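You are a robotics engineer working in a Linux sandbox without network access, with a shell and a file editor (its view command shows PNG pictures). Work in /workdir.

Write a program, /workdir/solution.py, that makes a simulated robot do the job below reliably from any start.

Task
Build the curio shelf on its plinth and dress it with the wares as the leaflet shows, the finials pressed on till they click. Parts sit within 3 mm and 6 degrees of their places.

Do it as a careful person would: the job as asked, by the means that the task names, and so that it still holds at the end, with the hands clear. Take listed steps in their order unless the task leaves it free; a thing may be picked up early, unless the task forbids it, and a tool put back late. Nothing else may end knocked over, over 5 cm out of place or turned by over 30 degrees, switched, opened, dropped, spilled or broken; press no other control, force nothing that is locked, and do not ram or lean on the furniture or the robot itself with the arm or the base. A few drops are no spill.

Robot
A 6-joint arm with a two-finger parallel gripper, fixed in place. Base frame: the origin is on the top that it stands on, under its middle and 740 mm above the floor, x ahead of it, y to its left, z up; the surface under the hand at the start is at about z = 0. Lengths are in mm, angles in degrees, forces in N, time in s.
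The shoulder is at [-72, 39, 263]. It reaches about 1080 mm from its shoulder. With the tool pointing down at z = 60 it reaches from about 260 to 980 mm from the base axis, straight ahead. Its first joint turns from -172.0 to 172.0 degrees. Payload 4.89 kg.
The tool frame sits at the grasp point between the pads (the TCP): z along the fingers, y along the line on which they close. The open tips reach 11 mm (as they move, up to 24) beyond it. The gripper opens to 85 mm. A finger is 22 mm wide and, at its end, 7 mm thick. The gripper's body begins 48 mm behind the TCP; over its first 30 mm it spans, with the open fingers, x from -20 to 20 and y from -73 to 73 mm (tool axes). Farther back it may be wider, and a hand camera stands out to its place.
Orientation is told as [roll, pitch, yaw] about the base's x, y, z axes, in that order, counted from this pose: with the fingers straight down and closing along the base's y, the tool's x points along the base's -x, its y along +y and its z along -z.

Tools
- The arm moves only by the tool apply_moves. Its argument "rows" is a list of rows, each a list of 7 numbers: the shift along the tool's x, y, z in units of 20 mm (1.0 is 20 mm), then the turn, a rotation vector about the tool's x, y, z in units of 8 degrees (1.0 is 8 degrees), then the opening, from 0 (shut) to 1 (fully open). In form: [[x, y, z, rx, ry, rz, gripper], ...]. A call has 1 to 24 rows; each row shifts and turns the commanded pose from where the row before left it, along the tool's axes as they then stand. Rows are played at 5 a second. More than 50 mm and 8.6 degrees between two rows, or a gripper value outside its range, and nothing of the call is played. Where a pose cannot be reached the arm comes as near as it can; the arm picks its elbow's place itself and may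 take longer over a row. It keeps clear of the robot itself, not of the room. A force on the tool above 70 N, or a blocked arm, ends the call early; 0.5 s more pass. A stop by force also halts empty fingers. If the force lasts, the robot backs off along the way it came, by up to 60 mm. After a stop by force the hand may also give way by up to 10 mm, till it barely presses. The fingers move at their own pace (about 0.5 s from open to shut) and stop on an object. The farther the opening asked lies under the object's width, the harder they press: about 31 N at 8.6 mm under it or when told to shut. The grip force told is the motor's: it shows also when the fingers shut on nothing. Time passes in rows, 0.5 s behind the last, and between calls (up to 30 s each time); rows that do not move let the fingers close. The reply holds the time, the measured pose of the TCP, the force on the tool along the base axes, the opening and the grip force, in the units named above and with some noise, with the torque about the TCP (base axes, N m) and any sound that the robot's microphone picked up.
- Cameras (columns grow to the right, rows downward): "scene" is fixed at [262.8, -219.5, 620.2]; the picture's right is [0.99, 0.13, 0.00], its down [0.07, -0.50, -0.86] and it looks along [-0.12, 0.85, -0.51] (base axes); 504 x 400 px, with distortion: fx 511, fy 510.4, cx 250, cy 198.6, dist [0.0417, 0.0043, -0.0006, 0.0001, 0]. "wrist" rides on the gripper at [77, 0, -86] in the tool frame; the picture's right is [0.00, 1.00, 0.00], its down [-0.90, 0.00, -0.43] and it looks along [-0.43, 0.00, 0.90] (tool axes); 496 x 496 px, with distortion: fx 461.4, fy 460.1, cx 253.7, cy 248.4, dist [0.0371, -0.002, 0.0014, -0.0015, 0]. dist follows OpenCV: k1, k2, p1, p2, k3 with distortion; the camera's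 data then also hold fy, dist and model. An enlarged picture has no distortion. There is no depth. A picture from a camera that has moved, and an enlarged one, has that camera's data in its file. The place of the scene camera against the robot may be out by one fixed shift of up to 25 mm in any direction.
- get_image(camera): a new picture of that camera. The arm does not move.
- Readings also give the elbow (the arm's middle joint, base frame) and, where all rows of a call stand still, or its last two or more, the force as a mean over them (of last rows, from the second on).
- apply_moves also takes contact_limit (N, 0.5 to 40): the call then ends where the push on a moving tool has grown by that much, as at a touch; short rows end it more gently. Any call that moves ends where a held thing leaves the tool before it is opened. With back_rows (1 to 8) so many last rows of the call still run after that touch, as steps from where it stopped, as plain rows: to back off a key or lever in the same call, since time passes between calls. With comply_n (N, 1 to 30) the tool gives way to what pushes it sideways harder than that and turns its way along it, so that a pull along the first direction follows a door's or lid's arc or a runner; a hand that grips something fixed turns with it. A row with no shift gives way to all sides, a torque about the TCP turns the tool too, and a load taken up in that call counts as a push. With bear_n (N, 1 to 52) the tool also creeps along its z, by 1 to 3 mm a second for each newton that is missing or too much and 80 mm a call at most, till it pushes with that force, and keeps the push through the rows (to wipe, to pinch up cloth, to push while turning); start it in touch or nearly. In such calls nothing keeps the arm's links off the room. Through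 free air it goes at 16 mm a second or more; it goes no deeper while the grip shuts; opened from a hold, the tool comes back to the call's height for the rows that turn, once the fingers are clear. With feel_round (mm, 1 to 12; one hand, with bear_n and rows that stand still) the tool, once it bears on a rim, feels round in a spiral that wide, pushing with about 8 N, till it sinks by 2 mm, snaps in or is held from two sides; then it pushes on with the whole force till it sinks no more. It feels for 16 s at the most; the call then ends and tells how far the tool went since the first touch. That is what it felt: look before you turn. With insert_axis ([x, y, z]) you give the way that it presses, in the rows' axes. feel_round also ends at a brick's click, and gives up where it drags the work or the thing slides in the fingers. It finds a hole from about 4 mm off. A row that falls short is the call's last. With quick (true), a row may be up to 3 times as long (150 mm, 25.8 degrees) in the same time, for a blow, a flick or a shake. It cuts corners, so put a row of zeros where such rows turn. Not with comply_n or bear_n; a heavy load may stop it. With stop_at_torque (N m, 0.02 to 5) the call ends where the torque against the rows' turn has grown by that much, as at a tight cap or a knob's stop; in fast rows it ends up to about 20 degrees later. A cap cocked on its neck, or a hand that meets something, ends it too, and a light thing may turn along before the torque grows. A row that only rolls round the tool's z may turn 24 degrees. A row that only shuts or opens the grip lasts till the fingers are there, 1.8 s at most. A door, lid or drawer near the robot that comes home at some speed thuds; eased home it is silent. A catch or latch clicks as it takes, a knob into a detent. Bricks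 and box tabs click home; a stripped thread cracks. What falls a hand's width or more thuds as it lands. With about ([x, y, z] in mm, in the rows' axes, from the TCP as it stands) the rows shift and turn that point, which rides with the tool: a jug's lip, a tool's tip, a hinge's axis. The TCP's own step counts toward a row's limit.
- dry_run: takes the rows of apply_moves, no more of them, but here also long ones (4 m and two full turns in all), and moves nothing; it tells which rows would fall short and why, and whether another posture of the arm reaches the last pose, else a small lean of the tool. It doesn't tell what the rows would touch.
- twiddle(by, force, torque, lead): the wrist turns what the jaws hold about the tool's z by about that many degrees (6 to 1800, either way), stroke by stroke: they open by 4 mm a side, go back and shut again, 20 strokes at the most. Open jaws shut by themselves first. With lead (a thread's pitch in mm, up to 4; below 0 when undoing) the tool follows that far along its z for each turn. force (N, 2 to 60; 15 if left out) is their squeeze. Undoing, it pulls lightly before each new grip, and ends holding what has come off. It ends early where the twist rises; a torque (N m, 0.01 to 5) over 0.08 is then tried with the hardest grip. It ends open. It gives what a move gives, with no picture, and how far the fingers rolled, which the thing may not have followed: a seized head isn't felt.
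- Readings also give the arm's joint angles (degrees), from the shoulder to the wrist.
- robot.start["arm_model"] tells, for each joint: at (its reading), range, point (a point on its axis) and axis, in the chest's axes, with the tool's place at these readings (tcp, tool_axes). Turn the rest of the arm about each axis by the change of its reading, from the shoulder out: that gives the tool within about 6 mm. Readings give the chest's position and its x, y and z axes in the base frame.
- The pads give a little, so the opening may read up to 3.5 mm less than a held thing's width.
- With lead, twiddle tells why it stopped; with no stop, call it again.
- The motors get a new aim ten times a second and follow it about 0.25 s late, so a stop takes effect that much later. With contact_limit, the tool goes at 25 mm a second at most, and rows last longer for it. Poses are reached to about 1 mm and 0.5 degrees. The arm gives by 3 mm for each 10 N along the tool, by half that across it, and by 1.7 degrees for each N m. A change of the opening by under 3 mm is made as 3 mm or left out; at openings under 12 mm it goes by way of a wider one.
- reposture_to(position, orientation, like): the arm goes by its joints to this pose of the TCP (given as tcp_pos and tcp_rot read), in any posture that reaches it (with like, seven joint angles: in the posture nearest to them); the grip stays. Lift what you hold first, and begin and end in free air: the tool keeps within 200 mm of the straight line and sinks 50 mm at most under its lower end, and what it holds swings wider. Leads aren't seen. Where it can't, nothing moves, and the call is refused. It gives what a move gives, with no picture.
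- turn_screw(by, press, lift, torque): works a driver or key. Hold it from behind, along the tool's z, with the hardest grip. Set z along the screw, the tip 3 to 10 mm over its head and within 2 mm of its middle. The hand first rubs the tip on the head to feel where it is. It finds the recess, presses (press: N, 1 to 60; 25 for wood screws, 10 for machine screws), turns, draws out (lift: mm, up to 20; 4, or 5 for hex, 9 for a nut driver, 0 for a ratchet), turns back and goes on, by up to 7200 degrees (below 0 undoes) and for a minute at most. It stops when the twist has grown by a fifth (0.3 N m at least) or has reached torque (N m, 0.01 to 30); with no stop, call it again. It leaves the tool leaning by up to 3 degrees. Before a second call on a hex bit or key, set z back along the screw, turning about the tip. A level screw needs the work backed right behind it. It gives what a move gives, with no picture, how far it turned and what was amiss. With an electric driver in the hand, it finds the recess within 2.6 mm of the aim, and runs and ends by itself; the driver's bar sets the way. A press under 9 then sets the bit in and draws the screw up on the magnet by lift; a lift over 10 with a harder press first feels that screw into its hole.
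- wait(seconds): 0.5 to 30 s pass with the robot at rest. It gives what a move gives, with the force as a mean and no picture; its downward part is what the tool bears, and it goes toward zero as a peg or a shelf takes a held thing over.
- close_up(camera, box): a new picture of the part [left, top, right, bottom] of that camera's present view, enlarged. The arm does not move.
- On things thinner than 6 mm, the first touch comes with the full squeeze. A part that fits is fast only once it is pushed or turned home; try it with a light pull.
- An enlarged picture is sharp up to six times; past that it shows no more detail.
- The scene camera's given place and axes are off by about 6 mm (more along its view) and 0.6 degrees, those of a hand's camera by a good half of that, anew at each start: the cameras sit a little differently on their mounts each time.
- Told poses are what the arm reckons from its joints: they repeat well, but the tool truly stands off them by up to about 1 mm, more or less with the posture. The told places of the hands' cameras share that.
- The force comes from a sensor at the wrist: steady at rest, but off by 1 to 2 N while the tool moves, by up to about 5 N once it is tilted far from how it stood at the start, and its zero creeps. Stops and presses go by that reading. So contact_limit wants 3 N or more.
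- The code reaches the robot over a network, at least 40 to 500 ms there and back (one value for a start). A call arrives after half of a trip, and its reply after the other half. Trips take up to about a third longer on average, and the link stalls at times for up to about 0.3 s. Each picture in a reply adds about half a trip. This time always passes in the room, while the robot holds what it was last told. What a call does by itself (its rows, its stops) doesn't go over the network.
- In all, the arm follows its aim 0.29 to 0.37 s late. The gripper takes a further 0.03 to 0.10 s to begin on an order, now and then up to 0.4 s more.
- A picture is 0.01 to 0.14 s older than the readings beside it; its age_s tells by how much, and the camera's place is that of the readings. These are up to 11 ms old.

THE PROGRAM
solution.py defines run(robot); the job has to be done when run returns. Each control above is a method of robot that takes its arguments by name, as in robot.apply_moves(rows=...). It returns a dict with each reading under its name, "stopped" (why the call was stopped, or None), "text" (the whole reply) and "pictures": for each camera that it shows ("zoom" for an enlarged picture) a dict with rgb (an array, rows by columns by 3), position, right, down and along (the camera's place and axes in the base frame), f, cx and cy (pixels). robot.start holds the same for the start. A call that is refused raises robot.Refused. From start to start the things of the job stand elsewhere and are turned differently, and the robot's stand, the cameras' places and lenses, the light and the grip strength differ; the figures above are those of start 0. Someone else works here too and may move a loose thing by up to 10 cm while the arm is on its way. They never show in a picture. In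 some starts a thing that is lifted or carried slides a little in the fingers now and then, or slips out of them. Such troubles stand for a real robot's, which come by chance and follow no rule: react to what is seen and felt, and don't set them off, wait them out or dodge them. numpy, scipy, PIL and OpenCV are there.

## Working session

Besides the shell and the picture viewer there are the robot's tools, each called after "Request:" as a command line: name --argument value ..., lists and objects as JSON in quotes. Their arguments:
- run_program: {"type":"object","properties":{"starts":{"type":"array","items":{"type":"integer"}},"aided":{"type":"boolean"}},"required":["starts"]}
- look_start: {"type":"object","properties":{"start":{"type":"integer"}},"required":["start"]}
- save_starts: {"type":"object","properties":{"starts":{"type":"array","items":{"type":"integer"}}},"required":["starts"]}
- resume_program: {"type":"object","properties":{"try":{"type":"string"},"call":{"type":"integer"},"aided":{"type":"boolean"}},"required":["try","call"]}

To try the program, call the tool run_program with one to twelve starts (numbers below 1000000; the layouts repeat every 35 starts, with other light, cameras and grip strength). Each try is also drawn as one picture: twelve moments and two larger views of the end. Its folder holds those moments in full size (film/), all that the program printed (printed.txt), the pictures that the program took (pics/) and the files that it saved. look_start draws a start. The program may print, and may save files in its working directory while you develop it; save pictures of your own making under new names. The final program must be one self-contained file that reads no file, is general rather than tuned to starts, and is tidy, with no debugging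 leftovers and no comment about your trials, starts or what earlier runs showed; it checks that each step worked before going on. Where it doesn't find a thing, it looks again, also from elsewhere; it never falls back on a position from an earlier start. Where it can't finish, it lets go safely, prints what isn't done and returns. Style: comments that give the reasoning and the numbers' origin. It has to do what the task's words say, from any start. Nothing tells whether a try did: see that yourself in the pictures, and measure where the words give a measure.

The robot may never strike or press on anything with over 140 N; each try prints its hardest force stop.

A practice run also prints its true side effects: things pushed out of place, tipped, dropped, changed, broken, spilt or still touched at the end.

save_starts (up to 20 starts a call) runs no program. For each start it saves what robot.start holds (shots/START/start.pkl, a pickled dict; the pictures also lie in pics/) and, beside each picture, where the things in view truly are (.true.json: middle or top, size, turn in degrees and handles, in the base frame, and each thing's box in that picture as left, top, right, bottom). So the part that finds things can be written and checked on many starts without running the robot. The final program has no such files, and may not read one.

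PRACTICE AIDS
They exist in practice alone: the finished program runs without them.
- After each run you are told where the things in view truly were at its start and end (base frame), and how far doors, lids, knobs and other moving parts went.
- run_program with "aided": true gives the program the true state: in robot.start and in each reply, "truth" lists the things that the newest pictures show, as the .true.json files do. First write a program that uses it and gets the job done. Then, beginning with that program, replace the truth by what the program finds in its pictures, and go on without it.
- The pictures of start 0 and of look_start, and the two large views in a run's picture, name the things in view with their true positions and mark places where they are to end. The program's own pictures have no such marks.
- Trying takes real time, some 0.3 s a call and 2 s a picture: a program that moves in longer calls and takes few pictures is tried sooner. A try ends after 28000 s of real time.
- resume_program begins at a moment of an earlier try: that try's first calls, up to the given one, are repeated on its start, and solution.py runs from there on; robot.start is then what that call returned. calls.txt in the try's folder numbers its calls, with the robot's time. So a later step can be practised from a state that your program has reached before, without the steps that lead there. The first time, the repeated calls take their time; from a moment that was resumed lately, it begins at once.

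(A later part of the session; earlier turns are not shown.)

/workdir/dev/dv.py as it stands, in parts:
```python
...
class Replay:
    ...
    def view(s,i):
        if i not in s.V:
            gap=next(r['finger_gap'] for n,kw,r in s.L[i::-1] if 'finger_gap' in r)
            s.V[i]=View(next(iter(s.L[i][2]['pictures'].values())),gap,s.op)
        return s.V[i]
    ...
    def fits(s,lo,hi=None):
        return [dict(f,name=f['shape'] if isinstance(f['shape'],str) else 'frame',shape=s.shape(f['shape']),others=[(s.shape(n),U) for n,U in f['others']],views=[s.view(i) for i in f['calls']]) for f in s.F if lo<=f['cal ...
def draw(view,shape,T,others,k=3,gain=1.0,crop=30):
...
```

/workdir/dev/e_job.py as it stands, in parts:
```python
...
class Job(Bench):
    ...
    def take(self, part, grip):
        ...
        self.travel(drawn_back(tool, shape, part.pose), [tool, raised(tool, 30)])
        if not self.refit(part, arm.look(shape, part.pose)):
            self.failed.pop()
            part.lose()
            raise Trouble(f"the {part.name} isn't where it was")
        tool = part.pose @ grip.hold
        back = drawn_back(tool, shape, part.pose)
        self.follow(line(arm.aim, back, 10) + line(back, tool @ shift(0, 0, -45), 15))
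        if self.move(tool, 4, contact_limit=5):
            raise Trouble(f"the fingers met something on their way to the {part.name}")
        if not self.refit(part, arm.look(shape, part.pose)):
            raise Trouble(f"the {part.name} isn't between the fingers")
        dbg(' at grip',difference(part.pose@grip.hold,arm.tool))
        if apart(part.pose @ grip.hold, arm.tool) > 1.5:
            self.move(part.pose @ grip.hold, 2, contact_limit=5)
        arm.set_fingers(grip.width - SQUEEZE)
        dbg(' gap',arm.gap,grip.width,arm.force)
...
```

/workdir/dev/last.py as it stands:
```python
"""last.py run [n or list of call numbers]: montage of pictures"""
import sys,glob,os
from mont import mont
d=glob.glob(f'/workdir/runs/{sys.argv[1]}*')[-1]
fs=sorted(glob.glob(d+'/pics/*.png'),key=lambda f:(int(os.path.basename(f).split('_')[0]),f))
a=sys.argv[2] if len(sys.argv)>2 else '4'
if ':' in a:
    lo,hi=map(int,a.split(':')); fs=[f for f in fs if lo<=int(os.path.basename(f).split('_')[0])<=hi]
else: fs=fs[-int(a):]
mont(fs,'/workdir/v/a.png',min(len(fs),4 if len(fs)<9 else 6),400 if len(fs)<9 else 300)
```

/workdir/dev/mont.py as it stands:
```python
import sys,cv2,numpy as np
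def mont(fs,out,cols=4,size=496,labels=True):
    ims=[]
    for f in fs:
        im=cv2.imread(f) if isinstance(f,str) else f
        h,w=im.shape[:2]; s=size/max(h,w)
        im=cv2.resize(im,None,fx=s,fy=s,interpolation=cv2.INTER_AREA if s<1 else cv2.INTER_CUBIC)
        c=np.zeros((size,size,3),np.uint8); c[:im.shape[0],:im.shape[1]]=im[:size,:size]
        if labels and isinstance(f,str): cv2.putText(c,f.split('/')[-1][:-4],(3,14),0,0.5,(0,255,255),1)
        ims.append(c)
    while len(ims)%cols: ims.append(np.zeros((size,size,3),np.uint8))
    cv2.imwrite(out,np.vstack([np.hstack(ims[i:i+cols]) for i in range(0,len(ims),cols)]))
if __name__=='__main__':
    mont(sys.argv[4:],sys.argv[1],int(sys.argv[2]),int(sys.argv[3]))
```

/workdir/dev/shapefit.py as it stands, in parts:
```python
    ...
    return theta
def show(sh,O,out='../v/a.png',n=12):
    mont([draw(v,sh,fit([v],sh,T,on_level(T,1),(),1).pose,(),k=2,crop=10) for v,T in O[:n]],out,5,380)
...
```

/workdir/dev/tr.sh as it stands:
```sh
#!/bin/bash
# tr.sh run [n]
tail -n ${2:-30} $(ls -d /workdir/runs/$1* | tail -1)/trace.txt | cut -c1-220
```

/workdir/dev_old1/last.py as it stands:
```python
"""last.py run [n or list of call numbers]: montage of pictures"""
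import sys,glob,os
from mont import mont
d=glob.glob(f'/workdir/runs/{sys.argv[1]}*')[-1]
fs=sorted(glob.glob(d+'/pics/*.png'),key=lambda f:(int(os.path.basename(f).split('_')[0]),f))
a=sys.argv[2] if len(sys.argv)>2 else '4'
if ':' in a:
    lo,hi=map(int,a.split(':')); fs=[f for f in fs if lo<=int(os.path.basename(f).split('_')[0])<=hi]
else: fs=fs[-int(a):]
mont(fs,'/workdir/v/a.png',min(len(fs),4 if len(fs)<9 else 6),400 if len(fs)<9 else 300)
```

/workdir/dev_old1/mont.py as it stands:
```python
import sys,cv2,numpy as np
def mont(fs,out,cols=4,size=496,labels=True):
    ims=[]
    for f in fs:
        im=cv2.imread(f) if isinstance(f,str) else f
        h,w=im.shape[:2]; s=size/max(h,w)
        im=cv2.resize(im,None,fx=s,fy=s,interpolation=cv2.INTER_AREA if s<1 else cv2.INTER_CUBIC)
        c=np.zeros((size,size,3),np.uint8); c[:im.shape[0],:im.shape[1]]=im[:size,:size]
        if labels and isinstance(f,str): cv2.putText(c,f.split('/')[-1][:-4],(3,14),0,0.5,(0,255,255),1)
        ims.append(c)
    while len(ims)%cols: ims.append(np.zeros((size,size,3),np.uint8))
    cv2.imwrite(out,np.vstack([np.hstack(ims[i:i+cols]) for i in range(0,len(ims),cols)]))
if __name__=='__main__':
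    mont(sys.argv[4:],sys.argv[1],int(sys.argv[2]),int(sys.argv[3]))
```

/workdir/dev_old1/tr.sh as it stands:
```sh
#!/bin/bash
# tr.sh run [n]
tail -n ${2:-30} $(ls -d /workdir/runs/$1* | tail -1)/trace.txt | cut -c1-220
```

Request:
resume_program --try "025_start27" --call 301 --aided true

```text
start 27: the program ran to its end; ended at 845 s after 134 calls; force stops 0; side effects: none; picture: runs/027_start27/film.png
truly, at the start (base frame, mm): shelf plinth middle [262.0, -525.0, 11.0], turned -99.0 degrees; medium upright middle [385.0, -234.0, 48.0], turned -90.0 degrees; medium upright middle [385.0, -298.0, 48.0], turned -90.0 degrees; tallest upright middle [385.0, -170.0, 73.0], turned -90.0 degrees; short upright middle [385.0, -330.0, 38.0], turned -90.0 degrees; tall upright middle [385.0, -202.0, 63.0], turned -90.0 degrees; short upright middle [385.0, -266.0, 38.0], turned -90.0 degrees; long shelf board middle [268.0, -797.0, 5.0], turned -117.0 degrees; short shelf board middle [397.0, -766.0, 5.0], turned -75.0 degrees; top shelf board middle [420.0, -492.0, 9.0], turned 81.0 degrees; show cup middle [262.0, -281.0, 14.0], turned -155.0 degrees; bud vase middle [176.0, -310.0, 40.0], turned -88.0 degrees; show teapot middle [117.0, -515.0, 25.0], turned 141.0 degrees; show teapot lid middle [70.0, -665.0, 14.0], turned 131.0 degrees; brass finial middle [166.0, -728.0, 8.0], turned -130.0 degrees; brass finial middle [31.0, -476.0, 8.0], turned 16.0 degrees
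truly, at the end (base frame, mm): shelf plinth middle [262.0, -525.0, 11.0], turned -99.0 degrees; medium upright middle [281.0, -407.0, 52.0], turned -99.0 degrees; medium upright middle [262.0, -526.0, 52.0], turned -99.0 degrees; tallest upright middle [242.0, -644.0, 77.0], turned -99.0 degrees; short upright middle [253.0, -577.0, 162.0], turned -100.0 degrees; tall upright middle [276.0, -435.0, 137.0], turned -99.0 degrees; short upright middle [258.0, -549.0, 112.0], turned -99.0 degrees; long shelf board middle [269.0, -479.0, 87.0], turned -99.0 degrees; short shelf board middle [250.0, -598.0, 137.0], turned -100.0 degrees; top shelf board middle [264.0, -506.0, 191.0], turned 81.0 degrees; show cup middle [272.0, -466.0, 33.0], turned 40.0 degrees; show cup middle [269.0, -479.0, 104.0], turned 25.0 degrees; show cup middle [248.0, -613.0, 153.0], turned -176.0 degrees; bud vase middle [251.0, -587.0, 59.0], turned 52.0 degrees; show teapot middle [117.0, -515.0, 25.0], turned 141.0 degrees; show teapot lid middle [70.0, -665.0, 14.0], turned 131.0 degrees
Trying again: the left finial doesn't sit well.
Trying again: there is no way to take the left finial.
Trying again: there is no way to take the left finial.
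Trying again: there is no way to take the left finial.
Trying again: there is no way to take the left finial.
Trying again: there is no way to take the left finial.
Trying again: there is no way to take the left finial.
Trying again: there is no way to take the left finial.
File "solution.py", line 1727, in run | job.build() | File "solution.py", line 1721, in build | raise Trouble(f"the {part.name} couldn't be put in its place") | <run_path>.Trouble: the left finial couldn't be put in its place | 
calls 135 real 278 cpu 166
```

```bash
cd /workdir/dev; ./tr.sh 027 200 | grep -v -e 'at grip' -e 'refit' -e 'dry run' | cut -c1-150; python3 last.py 027 30; ls ../runs/027*/pics | tail -62 | grep png | tr '\n' ' '
```

```text
[4] == left finial aside [  19.67 -476.2     7.73] [ 549.66 -101.17    7.73] [ -6. 100.  59.] [ -2.  78. -81.]
[11]  gap 14.90 15 [-0.2 -0.6  0.3]
[13]  held [-0.18 -0.24 -0.12 -0.    0.13 -0.07] 0.97 0.9070545 29.94
[17]  held [-0.22  0.08  0.02  0.03  0.19  0.02] 0.96 0.9014805 29.97
[19] stop stopped in row 7: the force on the tool changed by as much as was asked; the commanded pos [ 537.34 -113.33   27.35] [0.4 1.  0.1] 14.90
[19]  aside [ 0.42  0.57 -0.44 -0.14 -0.13 -0.24] [0.4 1.  0.1]
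[25] == left finial aside [547.11 -98.49   7.88] [ 549.66 -101.17    0.  ] [16. 40. 70.] [  13.   54. -112.]
[32]  gap 14.90 15 [-0.1  0.5 -0.9]
[34]  held [ 0.07  0.15  0.17  0.04 -0.08  0.04] 1.00 0.95882064 26.38
[38]  held [-0.01  0.09  0.05  0.02 -0.01  0.02] 1.00 0.9305571 26.38
[40] stop stopped in row 6: the force on the tool changed by as much as was asked; the commanded pos [ 540.54 -117.53   29.95] [-0.8  1.  -0.6] 14.90
[40]  aside [ 0.15 -0.02 -0.82 -0.09 -0.09  0.05] [-0.8  1.  -0.6]
[46] == left finial home [ 549.83 -100.96    0.14] [ 279.59 -412.88  192.74] [ 0. 90. -7.] [ 0. 90. 21.]
[53]  gap 14.90 15 [0.  0.2 0. ]
[55]  held [ 0.18 -0.2   0.11 -0.15 -0.08  0.  ] 0.88 0.9416664 34.91
[59]  held [ 0.08 -0.4  -0.33 -2.3  -0.38  0.01] 0.96 0.9705253 32.29
[59]  shelf [ 0.16 -0.07 -0.17  0.    0.    0.13] 0.83 0.99826735 820.73
[59]  bearer [-0.37 -0.26 -0.24  0.   -0.02 -0.01] 0.87 0.97440845 220.60
[59]  miss [ 1.68 -1.23 11.79 -2.32 -0.45  0.  ]
[61]  held [ 0.01  0.02 -0.04 -0.08 -0.01 -0.  ] 0.87 0.964087 32.35
[61]  shelf [ 0.19 -0.1  -0.13 -0.    0.   -0.11] 0.85 1.0 790.31
[61]  bearer [-0.   -0.22 -0.08  0.   -0.02 -0.11] 0.98 0.99555033 191.83
[61]  miss [-0.54  0.35  0.3   0.09 -0.04 -0.  ]
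[62] stop stopped in row 7: the force on the tool changed by as much as was asked; the commanded pos [ 279.24 -414.43  227.85] [-0.1  0.2  0.7] 14.90
[62]  down 7.78 [-0.49  0.44 -7.81 -0.02  0.05 -0.05] [-0.1  0.2  0.7]
[64]  held [-0.03  0.03 -0.01 -0.02  0.01  0.  ] 0.87 0.9646869 32.36
[64]  shelf [-0.   -0.01 -0.14 -0.    0.   -0.01] 0.78 1.0 785.96
[64]  bearer [ 0.07 -0.04 -0.07  0.   -0.01 -0.05] 0.86 0.9345146 198.35
[64]  miss [-0.47  0.49  7.42  0.06 -0.01 -0.  ]
[66]  held [ 0.04 -0.07  0.03 -0.1  -0.01 -0.  ] 0.87 0.9644088 32.36
[66]  shelf [ 0.06 -0.17 -0.08 -0.   -0.   -0.03] 0.82 0.99728864 787.63
[66]  bearer [-0.11 -0.07  0.    0.   -0.01 -0.03] 0.98 0.98332447 189.23
[66]  miss [-0.48  0.65  0.02 -0.03 -0.03  0.  ]
[67] stop stopped in row 6: the force on the tool changed by as much as was asked; the commanded pos [ 278.74 -413.63  227.85] [ 0.1 -0.2  1. ] 14.90
[67]  down 8.11 [ 0.28 -0.09 -8.11  0.09 -0.07 -0.07] [ 0.1 -0.2  1. ]
[69]  held [ 0.01  0.05 -0.03 -0.01  0.   -0.  ] 0.87 0.97050214 32.36
[69]  shelf [ 0.43 -0.14  0.08 -0.01  0.01 -0.05] 0.82 0.9985623 782.47
[69]  bearer [ 0.05  0.01  0.03 -0.   -0.    0.01] 0.95 0.96 192.42
[69]  miss [ 0.01  1.39  7.58 -0.05 -0.02  0.  ]
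[71]  held [-0.02 -0.05  0.   -0.09 -0.01  0.  ] 0.88 0.96338356 33.71
[71]  shelf [-0.31  0.02 -0.12 -0.    0.   -0.03] 0.84 1.0 790.36
[71]  bearer [ 0.04 -0.08  0.02  0.   -0.01 -0.04] 0.95 0.98790324 191.85
[71]  miss [-0.49  0.07 -0.53 -0.13 -0.04  0.  ]
[72] stop stopped in row 7: the force on the tool changed by as much as was asked; the commanded pos [ 280.34 -414.73  227.85] [-0.5  0.1  0.5] 14.90
[72]  down 8.06 [ 0.03  0.16 -8.06  0.01 -0.16 -0.06] [-0.5  0.1  0.5]
[74]  held [-0.    0.01  0.01 -0.02 -0.    0.  ] 0.87 0.9730792 32.37
[74]  shelf [-0.1   0.15 -0.11 -0.   -0.    0.05] 0.83 0.9956668 784.08
[74]  bearer [-0.07  0.07 -0.05 -0.   -0.01  0.03] 0.92 0.9643499 196.65
[74]  miss [ 0.49  0.59  6.88  0.4   0.03 -0.  ]
[76]  held [-0.04 -0.05  0.01 -0.09  0.01  0.  ] 0.83 0.96857744 32.37
[76]  shelf [ 0.16 -0.09  0.02 -0.01  0.01 -0.01] 0.83 1.0 781.93
[76]  bearer [ 0.02 -0.01  0.06  0.    0.    0.01] 1.00 1.0 189.28
[76]  miss [-1.12  0.7  -0.61  0.31  0.05 -0.  ]
[78]  held [ 0.03  0.02  0.01 -0.01 -0.   -0.  ] 0.83 0.9543309 32.37
[78]  shelf [-0.11  0.06 -0.07 -0.    0.   -0.04] 0.82 0.9958434 781.95
[78]  bearer [-0.03  0.01  0.02  0.   -0.    0.02] 1.00 1.0 189.31
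[78]  miss [ 0.36  0.86 -0.74  0.28  0.01 -0.  ]
[79] stop stopped in row 6: the force on the tool changed by as much as was asked; the commanded pos [ 277.34 -414.03  227.65] [-0.4 -0.3  1.1] 14.90
[79]  down 8.02 [-0.37 -0.09 -8.04 -0.29 -0.18  0.4 ] [-0.4 -0.3  1.1]
[81]  held [-0.02  0.04  0.01  0.02  0.    0.  ] 0.83 0.97790563 32.37
[81]  shelf [-0.21  0.09 -0.04 -0.01  0.   -0.03] 0.84 0.9961158 781.39
[81]  bearer [ 0.33  0.    0.05  0.    0.   -0.  ] 0.92 1.0 192.38
[81]  miss [-1.56  1.17  7.59  0.27  0.03 -0.  ]
[83]  held [ 0.04 -0.    0.02  0.    0.   -0.  ] 0.83 0.9674084 32.37
[83]  shelf [ 0.45 -0.18  0.06 -0.    0.01  0.08] 0.82 0.9988525 787.48
[83]  bearer [-0.35 -0.03  0.03  0.   -0.    0.  ] 0.98 1.0 189.29
[83]  miss [-0.09  1.32  0.1   0.28  0.02 -0.  ]
[85]  held [ 0.01 -0.   -0.01 -0.01 -0.   -0.  ] 0.87 0.954473 32.37
[85]  shelf [-0.26  0.04 -0.08 -0.    0.    0.01] 0.87 0.99278843 790.21
[85]  bearer [ 0.04 -0.06  0.01  0.   -0.01 -0.05] 0.98 1.0 189.26
[85]  miss [-0.77  0.33 -0.23 -0.11  0.34  0.  ]
[86] stop stopped in row 6: the force on the tool changed by as much as was asked; the commanded pos [ 279.24 -413.63  227.55] [ 0.1 -0.2  0.5] 14.90
[86]  down 7.89 [-0.81  0.15 -7.94 -0.07 -0.17 -0.1 ] [ 0.1 -0.2  0.5]
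[88]  held [-0.09  0.05  0.01  0.04  0.04  0.  ] 0.87 0.9726915 32.37
[88]  shelf [ 0.16  0.2  -0.02 -0.    0.01  0.  ] 0.86 1.0 777.08
[88]  bearer [ 0.    0.02 -0.02 -0.   -0.01  0.02] 0.93 0.98997325 189.80
[88]  miss [-0.33  2.38  7.88 -0.02 -0.17  0.  ]
[90]  held [-0.02 -0.04  0.02 -0.06  0.01  0.  ] 0.83 0.971767 32.37
[90]  shelf [-0.16 -0.1  -0.02 -0.    0.01  0.04] 0.85 0.9962759 790.21
[90]  bearer [ 0.04 -0.03  0.03  0.   -0.   -0.02] 1.00 0.9976427 189.30
[90]  miss [-0.11  0.62 -0.93 -0.06 -0.15  0.  ]
[91]  down 1.25 [-0.75 -0.16 -1.29  0.18  0.12 -0.07] [-0.4  0.   4.2]
[92]  press -2.00 0.95 [ 0.5 -0.1  6.7] []
[94]  press -3.00 0.55 [-0.2  0.9  8. ] []
[96]  press -4.00 -0.15 [0.6 0.5 8.1] []
[98]  press -5.00 -0.25 [-0.5  0.9  9.1] []
[100]  press -6.00 -0.45 [ 0.3  0.8 11.5] []
[102]  press -7.00 -1.35 [-0.9  1.8 13.3] []
[104]  press -8.00 -1.75 [ 0.2  1.6 13.8] []
[106]  press -9.00 -2.55 [ 0.5  1.7 15.7] []
[108]  press -10.00 -3.35 [-0.2  2.1 15.7] []
[110]  press -11.00 -4.25 [ 0.6  1.6 14.4] []
[112]  press -12.00 -4.95 [ 0.2  2.3 17.3] []
[114]  press -13.00 -5.05 [ 0.4  2.1 19.3] []
[116]  press -14.00 -5.05 [ 0.   2.1 22.4] []
[118]  press -15.00 -5.25 [-0.5  1.8 24.2] []
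[120]  press -16.00 -5.35 [-0.2  2.1 25. ] []
[122]  press -17.00 -5.45 [ 0.7  2.1 27.3] []
[126]  shelf [ 0.54 -0.07  0.39  0.01  0.01 -0.03] 0.84 1.0 925.46
[126]  bearer [-0.1   0.38 -0.19  0.   -0.01  0.27] 0.91 0.99628633 371.15
[126]  placed [ 5.45  0.05 -5.43  0.01 -0.24 -0.  ] 0.92 1.0 54.24
[126] TROUBLE the left finial doesn't sit well
[127] TROUBLE there is no way to take the left finial
[128] TROUBLE there is no way to take the left finial
[129] TROUBLE there is no way to take the left finial
[130] TROUBLE there is no way to take the left finial
[131] TROUBLE there is no way to take the left finial
[132] TROUBLE there is no way to take the left finial
[133] TROUBLE there is no way to take the left finial
409_wrist.png 411_wrist.png 414_wrist.png 416_wrist.png 420_wrist.png 422_wrist.png 425_wrist.png 427_wrist.png 429_wrist.png 432_wrist.png 434_wrist.png 436_wrist.png 439_wrist.png 441_wrist.png 444_wrist.png 446_wrist.png 448_wrist.png 450_wrist.png 452_wrist.png 454_wrist.png 457_wrist.png 459_wrist.png 461_wrist.png 463_wrist.png 465_wrist.png 467_wrist.png 469_wrist.png 471_wrist.png 473_wrist.png 475_wrist.png 478_wrist.png 
```

View /workdir/v/a.png

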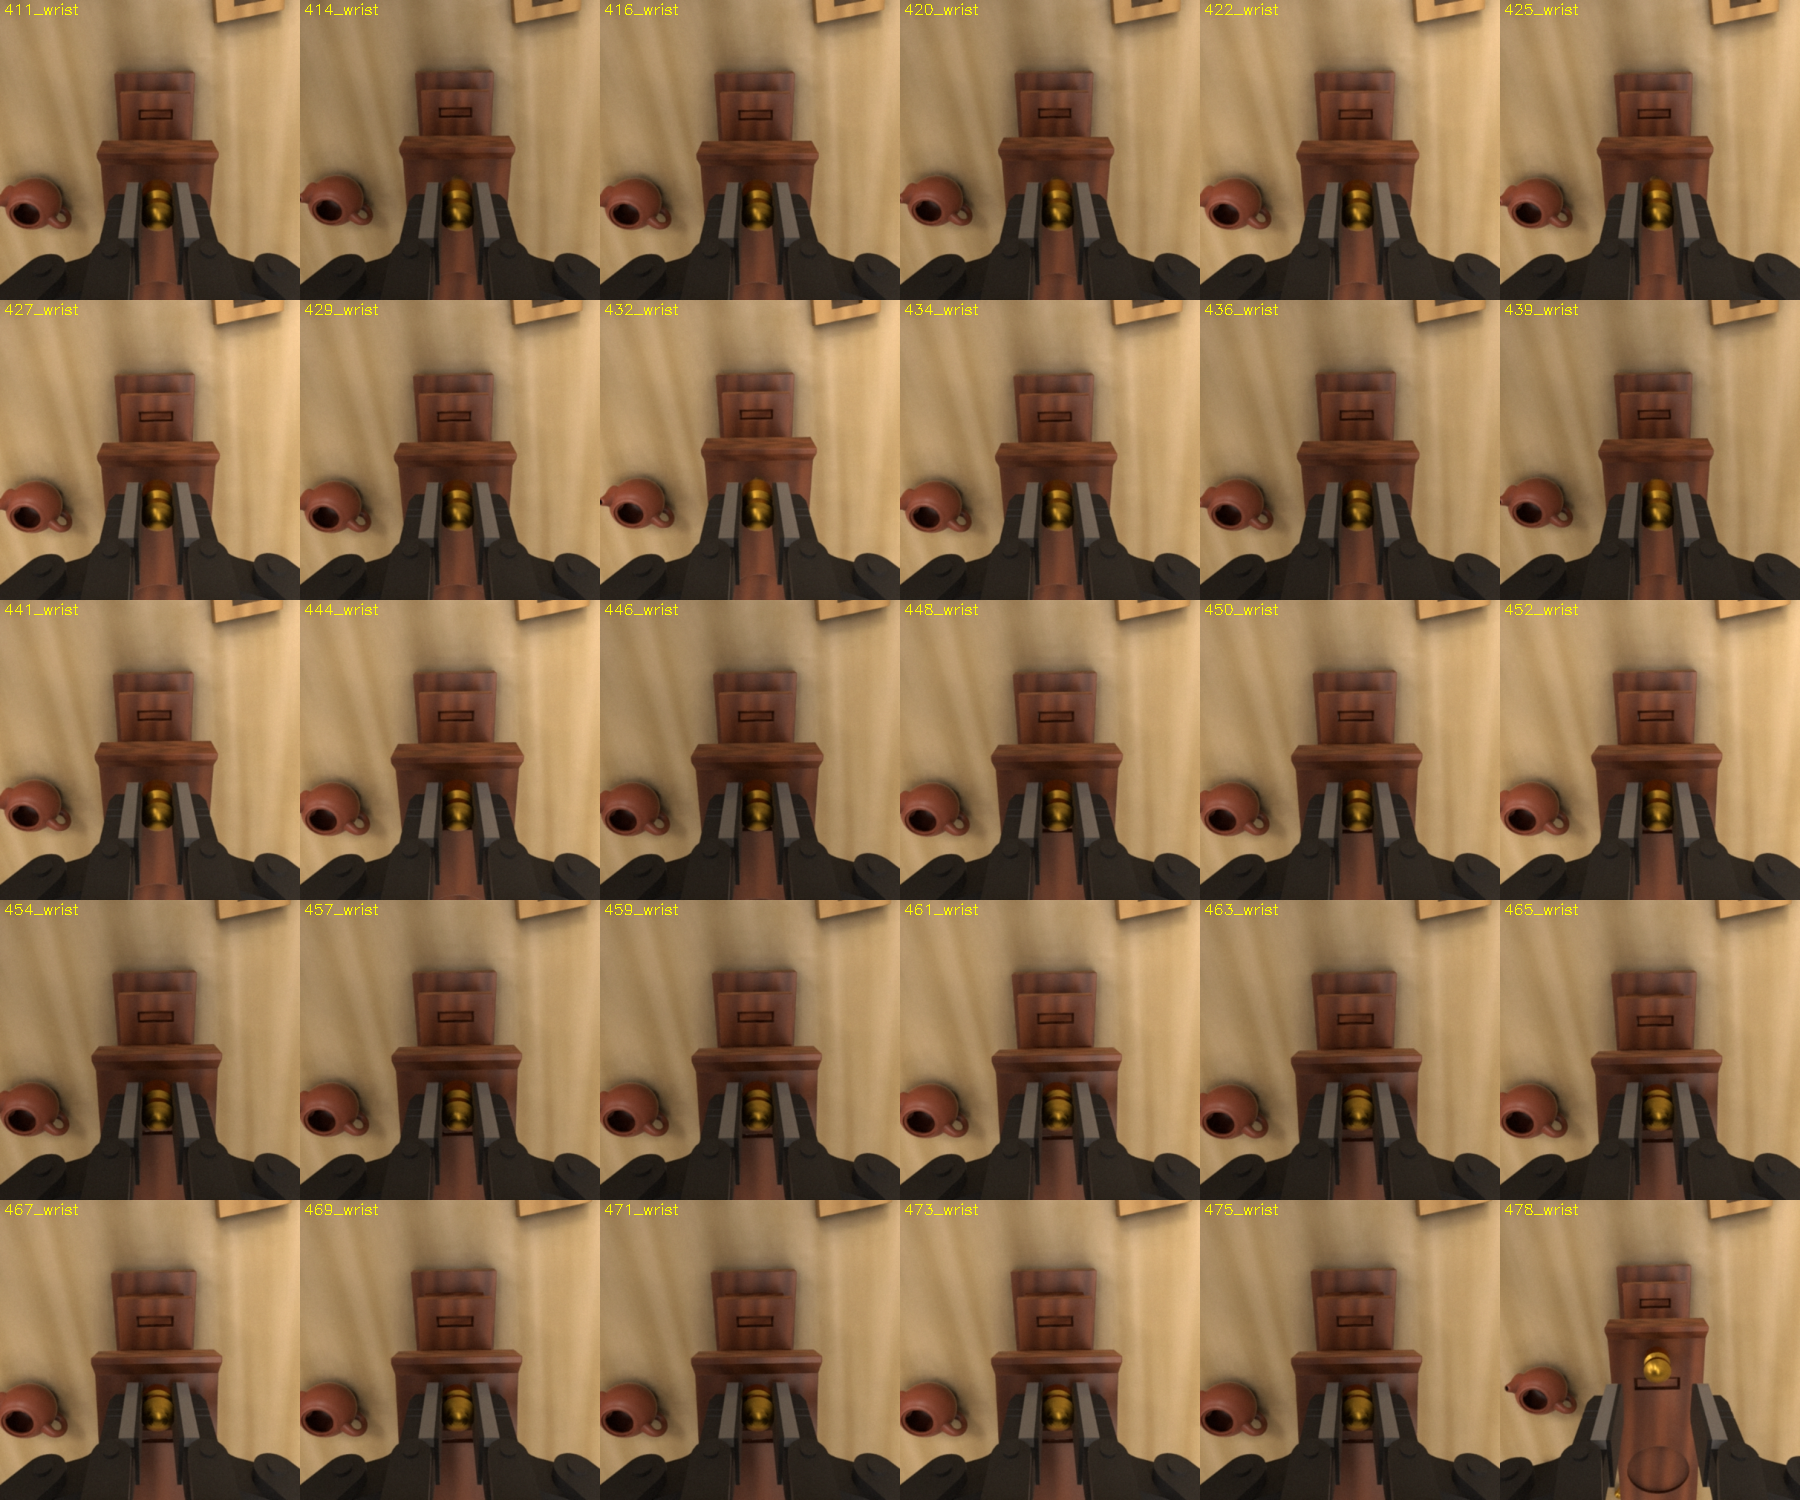

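```bash
cd /workdir/dev; python3 - <<'EOF'
from dv import *
R=Replay('027')
for i in (62,86,91,92,102): print(i,R.L[i][1].get('contact_limit'),R.L[i][2]['text'].replace('\n',' | ')[:420])
print({k for n,kw,r in R.L for k in r})
for i in (90,93,123,126):
    print(i,[(t['name'],t['centre'],t['tilt']) for t in R.L[i][2]['truth'] if 'finial' in t['name'] or 'top' in t['name']])
ims=[]
for i in (59,61,90,93,123,126):
    v=R.view(i); ims.append(cv2.resize(v.rgb[210:410,155:355,::-1],None,fx=3,fy=3,interpolation=cv2.INTER_CUBIC))
mont(ims,'../v/a.png',3,600)
EOF
```

```text
62 6 t: 628.2 | tcp_pos: [279.6, -415.4, 228.0] | tcp_rot: [-0.2, 2.6, -99.8] | ft_force: [-0.1, 0.2, 0.7] | moment: [-0.02, -0.03, -0.01] | finger_gap: 14.9 | grasp_force: 39.8 | joint angles: [-79.1, 4.2, 0.0, 118.7, 120.4, 89.3, 20.7] | elbow: [72.9, -29.0, 687.0] | joints allow a turn about the tool's z of: [150.0, -190.0] | chest position: [-0.0, -0.1, 263.0] | chest axes: [[1.0, 0.0, 0.0], [0.0, 1.0, 0.0], [0.0, 0.0
86 6 t: 655.5 | tcp_pos: [279.6, -414.6, 227.7] | tcp_rot: [-0.1, 2.7, -100.2] | ft_force: [0.1, -0.2, 0.5] | moment: [0.07, 0.0, -0.01] | finger_gap: 14.9 | grasp_force: 40.0 | joint angles: [-79.2, 4.0, 0.0, 118.8, 120.3, 89.1, 21.0] | elbow: [73.2, -27.8, 687.0] | joints allow a turn about the tool's z of: [150.0, -190.0] | chest position: [-0.0, -0.1, 263.0] | chest axes: [[1.0, 0.0, 0.0], [0.0, 1.0, 0.0], [0.0, 0.0, 
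91 6 t: 662.1 | tcp_pos: [278.4, -417.1, 221.0] | tcp_rot: [-0.3, 3.0, -100.2] | ft_force: [-0.4, 0.0, 4.2] | moment: [0.01, -0.04, -0.02] | finger_gap: 14.9 | grasp_force: 39.8 | joint angles: [-79.3, 5.1, 0.0, 118.8, 121.0, 89.3, 20.9] | elbow: [74.1, -35.8, 686.0] | joints allow a turn about the tool's z of: [150.0, -190.0] | chest position: [-0.0, -0.1, 263.0] | chest axes: [[1.0, 0.0, 0.0], [0.0, 1.0, -0.0001], [0.0,
92 None t: 663.0 | tcp_pos: [278.1, -416.9, 220.7] | tcp_rot: [-0.3, 2.9, -100.2] | ft_force: [0.5, -0.1, 6.7] | moment: [0.03, -0.05, -0.03] | finger_gap: 14.9 | grasp_force: 39.2 | joint angles: [-79.4, 5.0, 0.0, 118.9, 121.1, 89.2, 20.8] | elbow: [73.8, -35.0, 686.0] | joints allow a turn about the tool's z of: [150.0, -190.0] | chest position: [-0.0, -0.1, 263.0] | chest axes: [[1.0, 0.0, 0.0001], [0.0, 1.0, -0.0001], [-
102 None t: 668.6 | tcp_pos: [278.5, -417.5, 218.4] | tcp_rot: [-0.3, 2.8, -100.3] | ft_force: [-0.9, 1.8, 13.3] | moment: [0.01, 0.04, -0.05] | finger_gap: 14.9 | grasp_force: 40.1 | joint angles: [-79.2, 5.3, 0.0, 119.1, 121.6, 89.3, 21.0] | elbow: [74.0, -36.9, 686.1] | joints allow a turn about the tool's z of: [150.0, -190.0] | chest position: [-0.0, -0.1, 263.0] | chest axes: [[1.0, 0.0, 0.0001], [0.0, 1.0, -0.0002], [-
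{'elbow', 'heard', 'tcp_rot', 'text', 'truth', '2.62 times; it has an f, cx and cy of its own', '3.67 times; it has an f, cx and cy of its own', 'moment', 'mean force', '2.57 times; it has an f, cx and cy of its own', 'finger_gap', '2.60 times; it has an f, cx and cy of its own', '2.55 times; it has an f, cx and cy of its own', '3.55 times; it has an f, cx and cy of its own', 'chest position', "joints allow a turn about the tool's z of", '3.54 times; it has an f, cx and cy of its own', 'stopped', 'every row is in reach', '2.59 times; it has an f, cx and cy of its own', 'taken', 'tcp_pos', '3.60 times; it has an f, cx and cy of its own', 'arm_model', 'ft_force', 'stopped in row 7', '2.61 times; it has an f, cx and cy of its own', 'grasp_force', '3.61 times; it has an f, cx and cy of its own', 't', 'joint angles', 'stopped in row 6', 'pictures', 'chest axes'}
90 [('top shelf board', [264.0, -505.0, 191.0], 0)]
93 [('top shelf board', [264.0, -505.0, 191.0], 0)]
123 [('top shelf board', [265.0, -507.0, 208.0], 13)]
126 [('top shelf board', [264.0, -506.0, 191.0], 0)]
```

View /workdir/v/a.png

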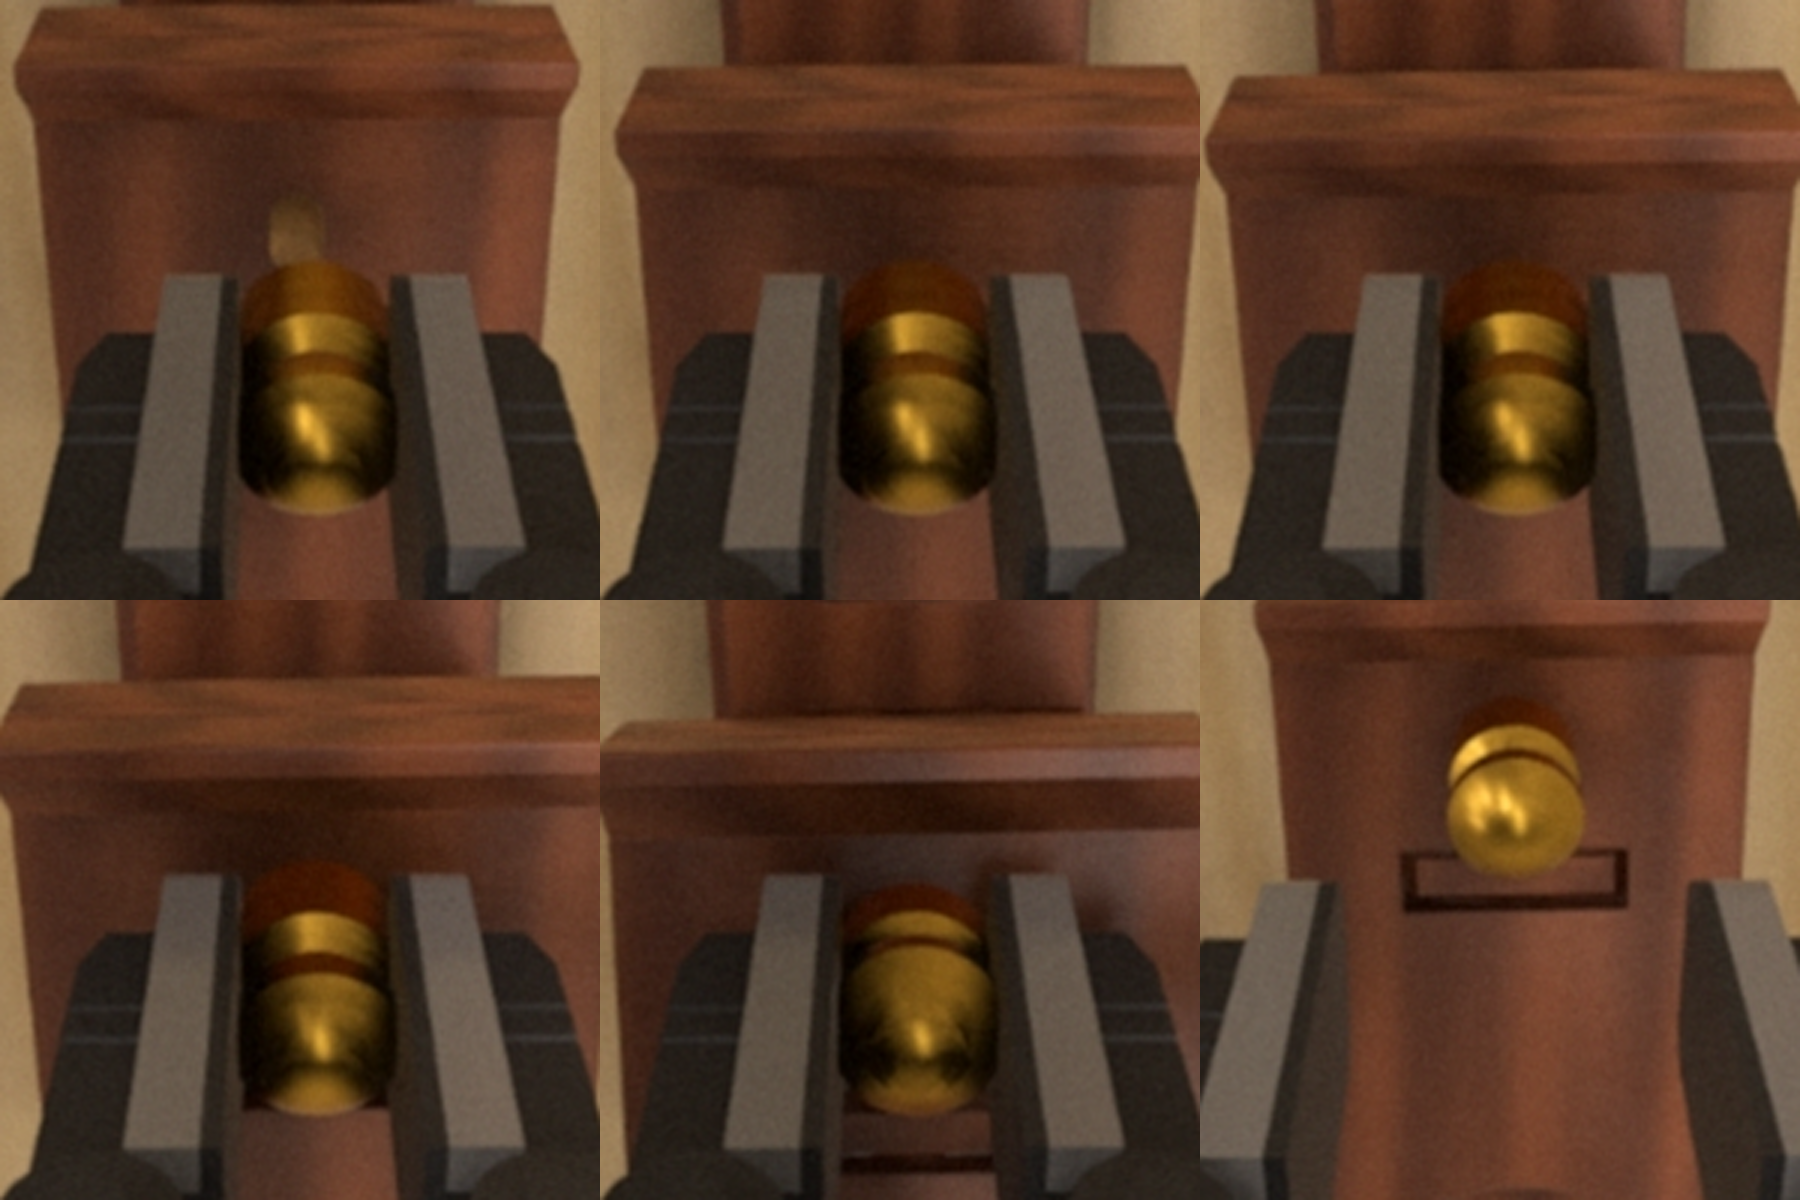

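```bash
cd /workdir/dev; python3 - <<'EOF'
from dv import *
R=Replay('027')
for i,(n,kw,r) in enumerate(R.L):
    if 'heard' in r: print(i,n,r['heard'])
    if 'mean force' in r and 90<i<126: print(i,r['mean force'])
for i in range(93,124,2):
    print(i,R.L[i-1][2]['ft_force'],R.L[i-1][2]['tcp_pos'],[(t['centre'],t['tilt']) for t in R.L[i][2]['truth'] if 'finial' in t['name'] or 'top' in t['name']])
ims=[]
for f in R.fits(53,66):
    if f['name']=='FINIAL':
        print(f['call'],(inverse(f['views'][0].tool)@f['T'])[:3,3],(inverse(f['views'][0].tool)@f['T'])[:3,2])
for f in R.fits(48,61):
    if f['name'] in('FINIAL','TOP_BOARD'):
        im=draw(f['views'][0],f['shape'],f['T'],f['others'],gain=1.5,k=4,crop=15); ims.append(cv2.resize(im,None,fx=500/max(im.shape),fy=500/max(im.shape),interpolation=cv2.INTER_AREA))
mont(ims,'../v/a.png',4,500)
EOF
```

```text
110 apply_moves snap
124 [-0.08, -0.28, -0.15]
93 [0.5, -0.1, 6.7] [278.1, -416.9, 220.7] [([264.0, -505.0, 191.0], 0)]
95 [-0.2, 0.9, 8.0] [278.0, -417.5, 220.3] [([265.0, -505.0, 193.0], 2)]
97 [0.6, 0.5, 8.1] [278.2, -416.8, 219.6] [([264.0, -505.0, 197.0], 5)]
99 [-0.5, 0.9, 9.1] [278.4, -417.4, 219.5] [([264.0, -506.0, 198.0], 6)]
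101 [0.3, 0.8, 11.5] [278.3, -417.6, 219.3] [([264.0, -506.0, 199.0], 6)]
103 [-0.9, 1.8, 13.3] [278.5, -417.5, 218.4] [([265.0, -505.0, 201.0], 8)]
105 [0.2, 1.6, 13.8] [278.3, -417.6, 218.0] [([265.0, -506.0, 202.0], 9)]
107 [0.5, 1.7, 15.7] [278.4, -417.9, 217.2] [([265.0, -506.0, 204.0], 10)]
109 [-0.2, 2.1, 15.7] [278.8, -417.2, 216.4] [([265.0, -505.0, 206.0], 12)]
111 [0.6, 1.6, 14.4] [278.5, -417.4, 215.5] [([265.0, -505.0, 206.0], 12)]
113 [0.2, 2.3, 17.3] [278.9, -417.8, 214.8] [([265.0, -506.0, 207.0], 12)]
115 [0.4, 2.1, 19.3] [278.8, -418.2, 214.7] [([265.0, -506.0, 207.0], 13)]
117 [0.0, 2.1, 22.4] [278.6, -418.9, 214.7] [([265.0, -507.0, 208.0], 13)]
119 [-0.5, 1.8, 24.2] [278.7, -418.2, 214.5] [([265.0, -506.0, 208.0], 13)]
121 [-0.2, 2.1, 25.0] [278.6, -418.9, 214.4] [([265.0, -507.0, 208.0], 13)]
123 [0.7, 2.1, 27.3] [278.3, -419.0, 214.3] [([265.0, -507.0, 208.0], 13)]
55 [-0.1   0.13 27.64] [ 0. -0. -1.]
59 [-0.15  0.06 27.6 ] [ 0. -0. -1.]
59 [-0.51  0.13 27.96] [ 0.04 -0.   -1.  ]
61 [-0.49  0.15 28.01] [ 0.04 -0.   -1.  ]
61 [-0.47  0.13 27.82] [ 0.05 -0.   -1.  ]
64 [-0.45  0.13 28.02] [ 0.04 -0.   -1.  ]
64 [-0.28  0.12 27.69] [ 0.05 -0.   -1.  ]
66 [-0.53  0.16 27.99] [ 0.05 -0.   -1.  ]
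66 [-0.34  0.15 27.54] [ 0.06 -0.   -1.  ]
```

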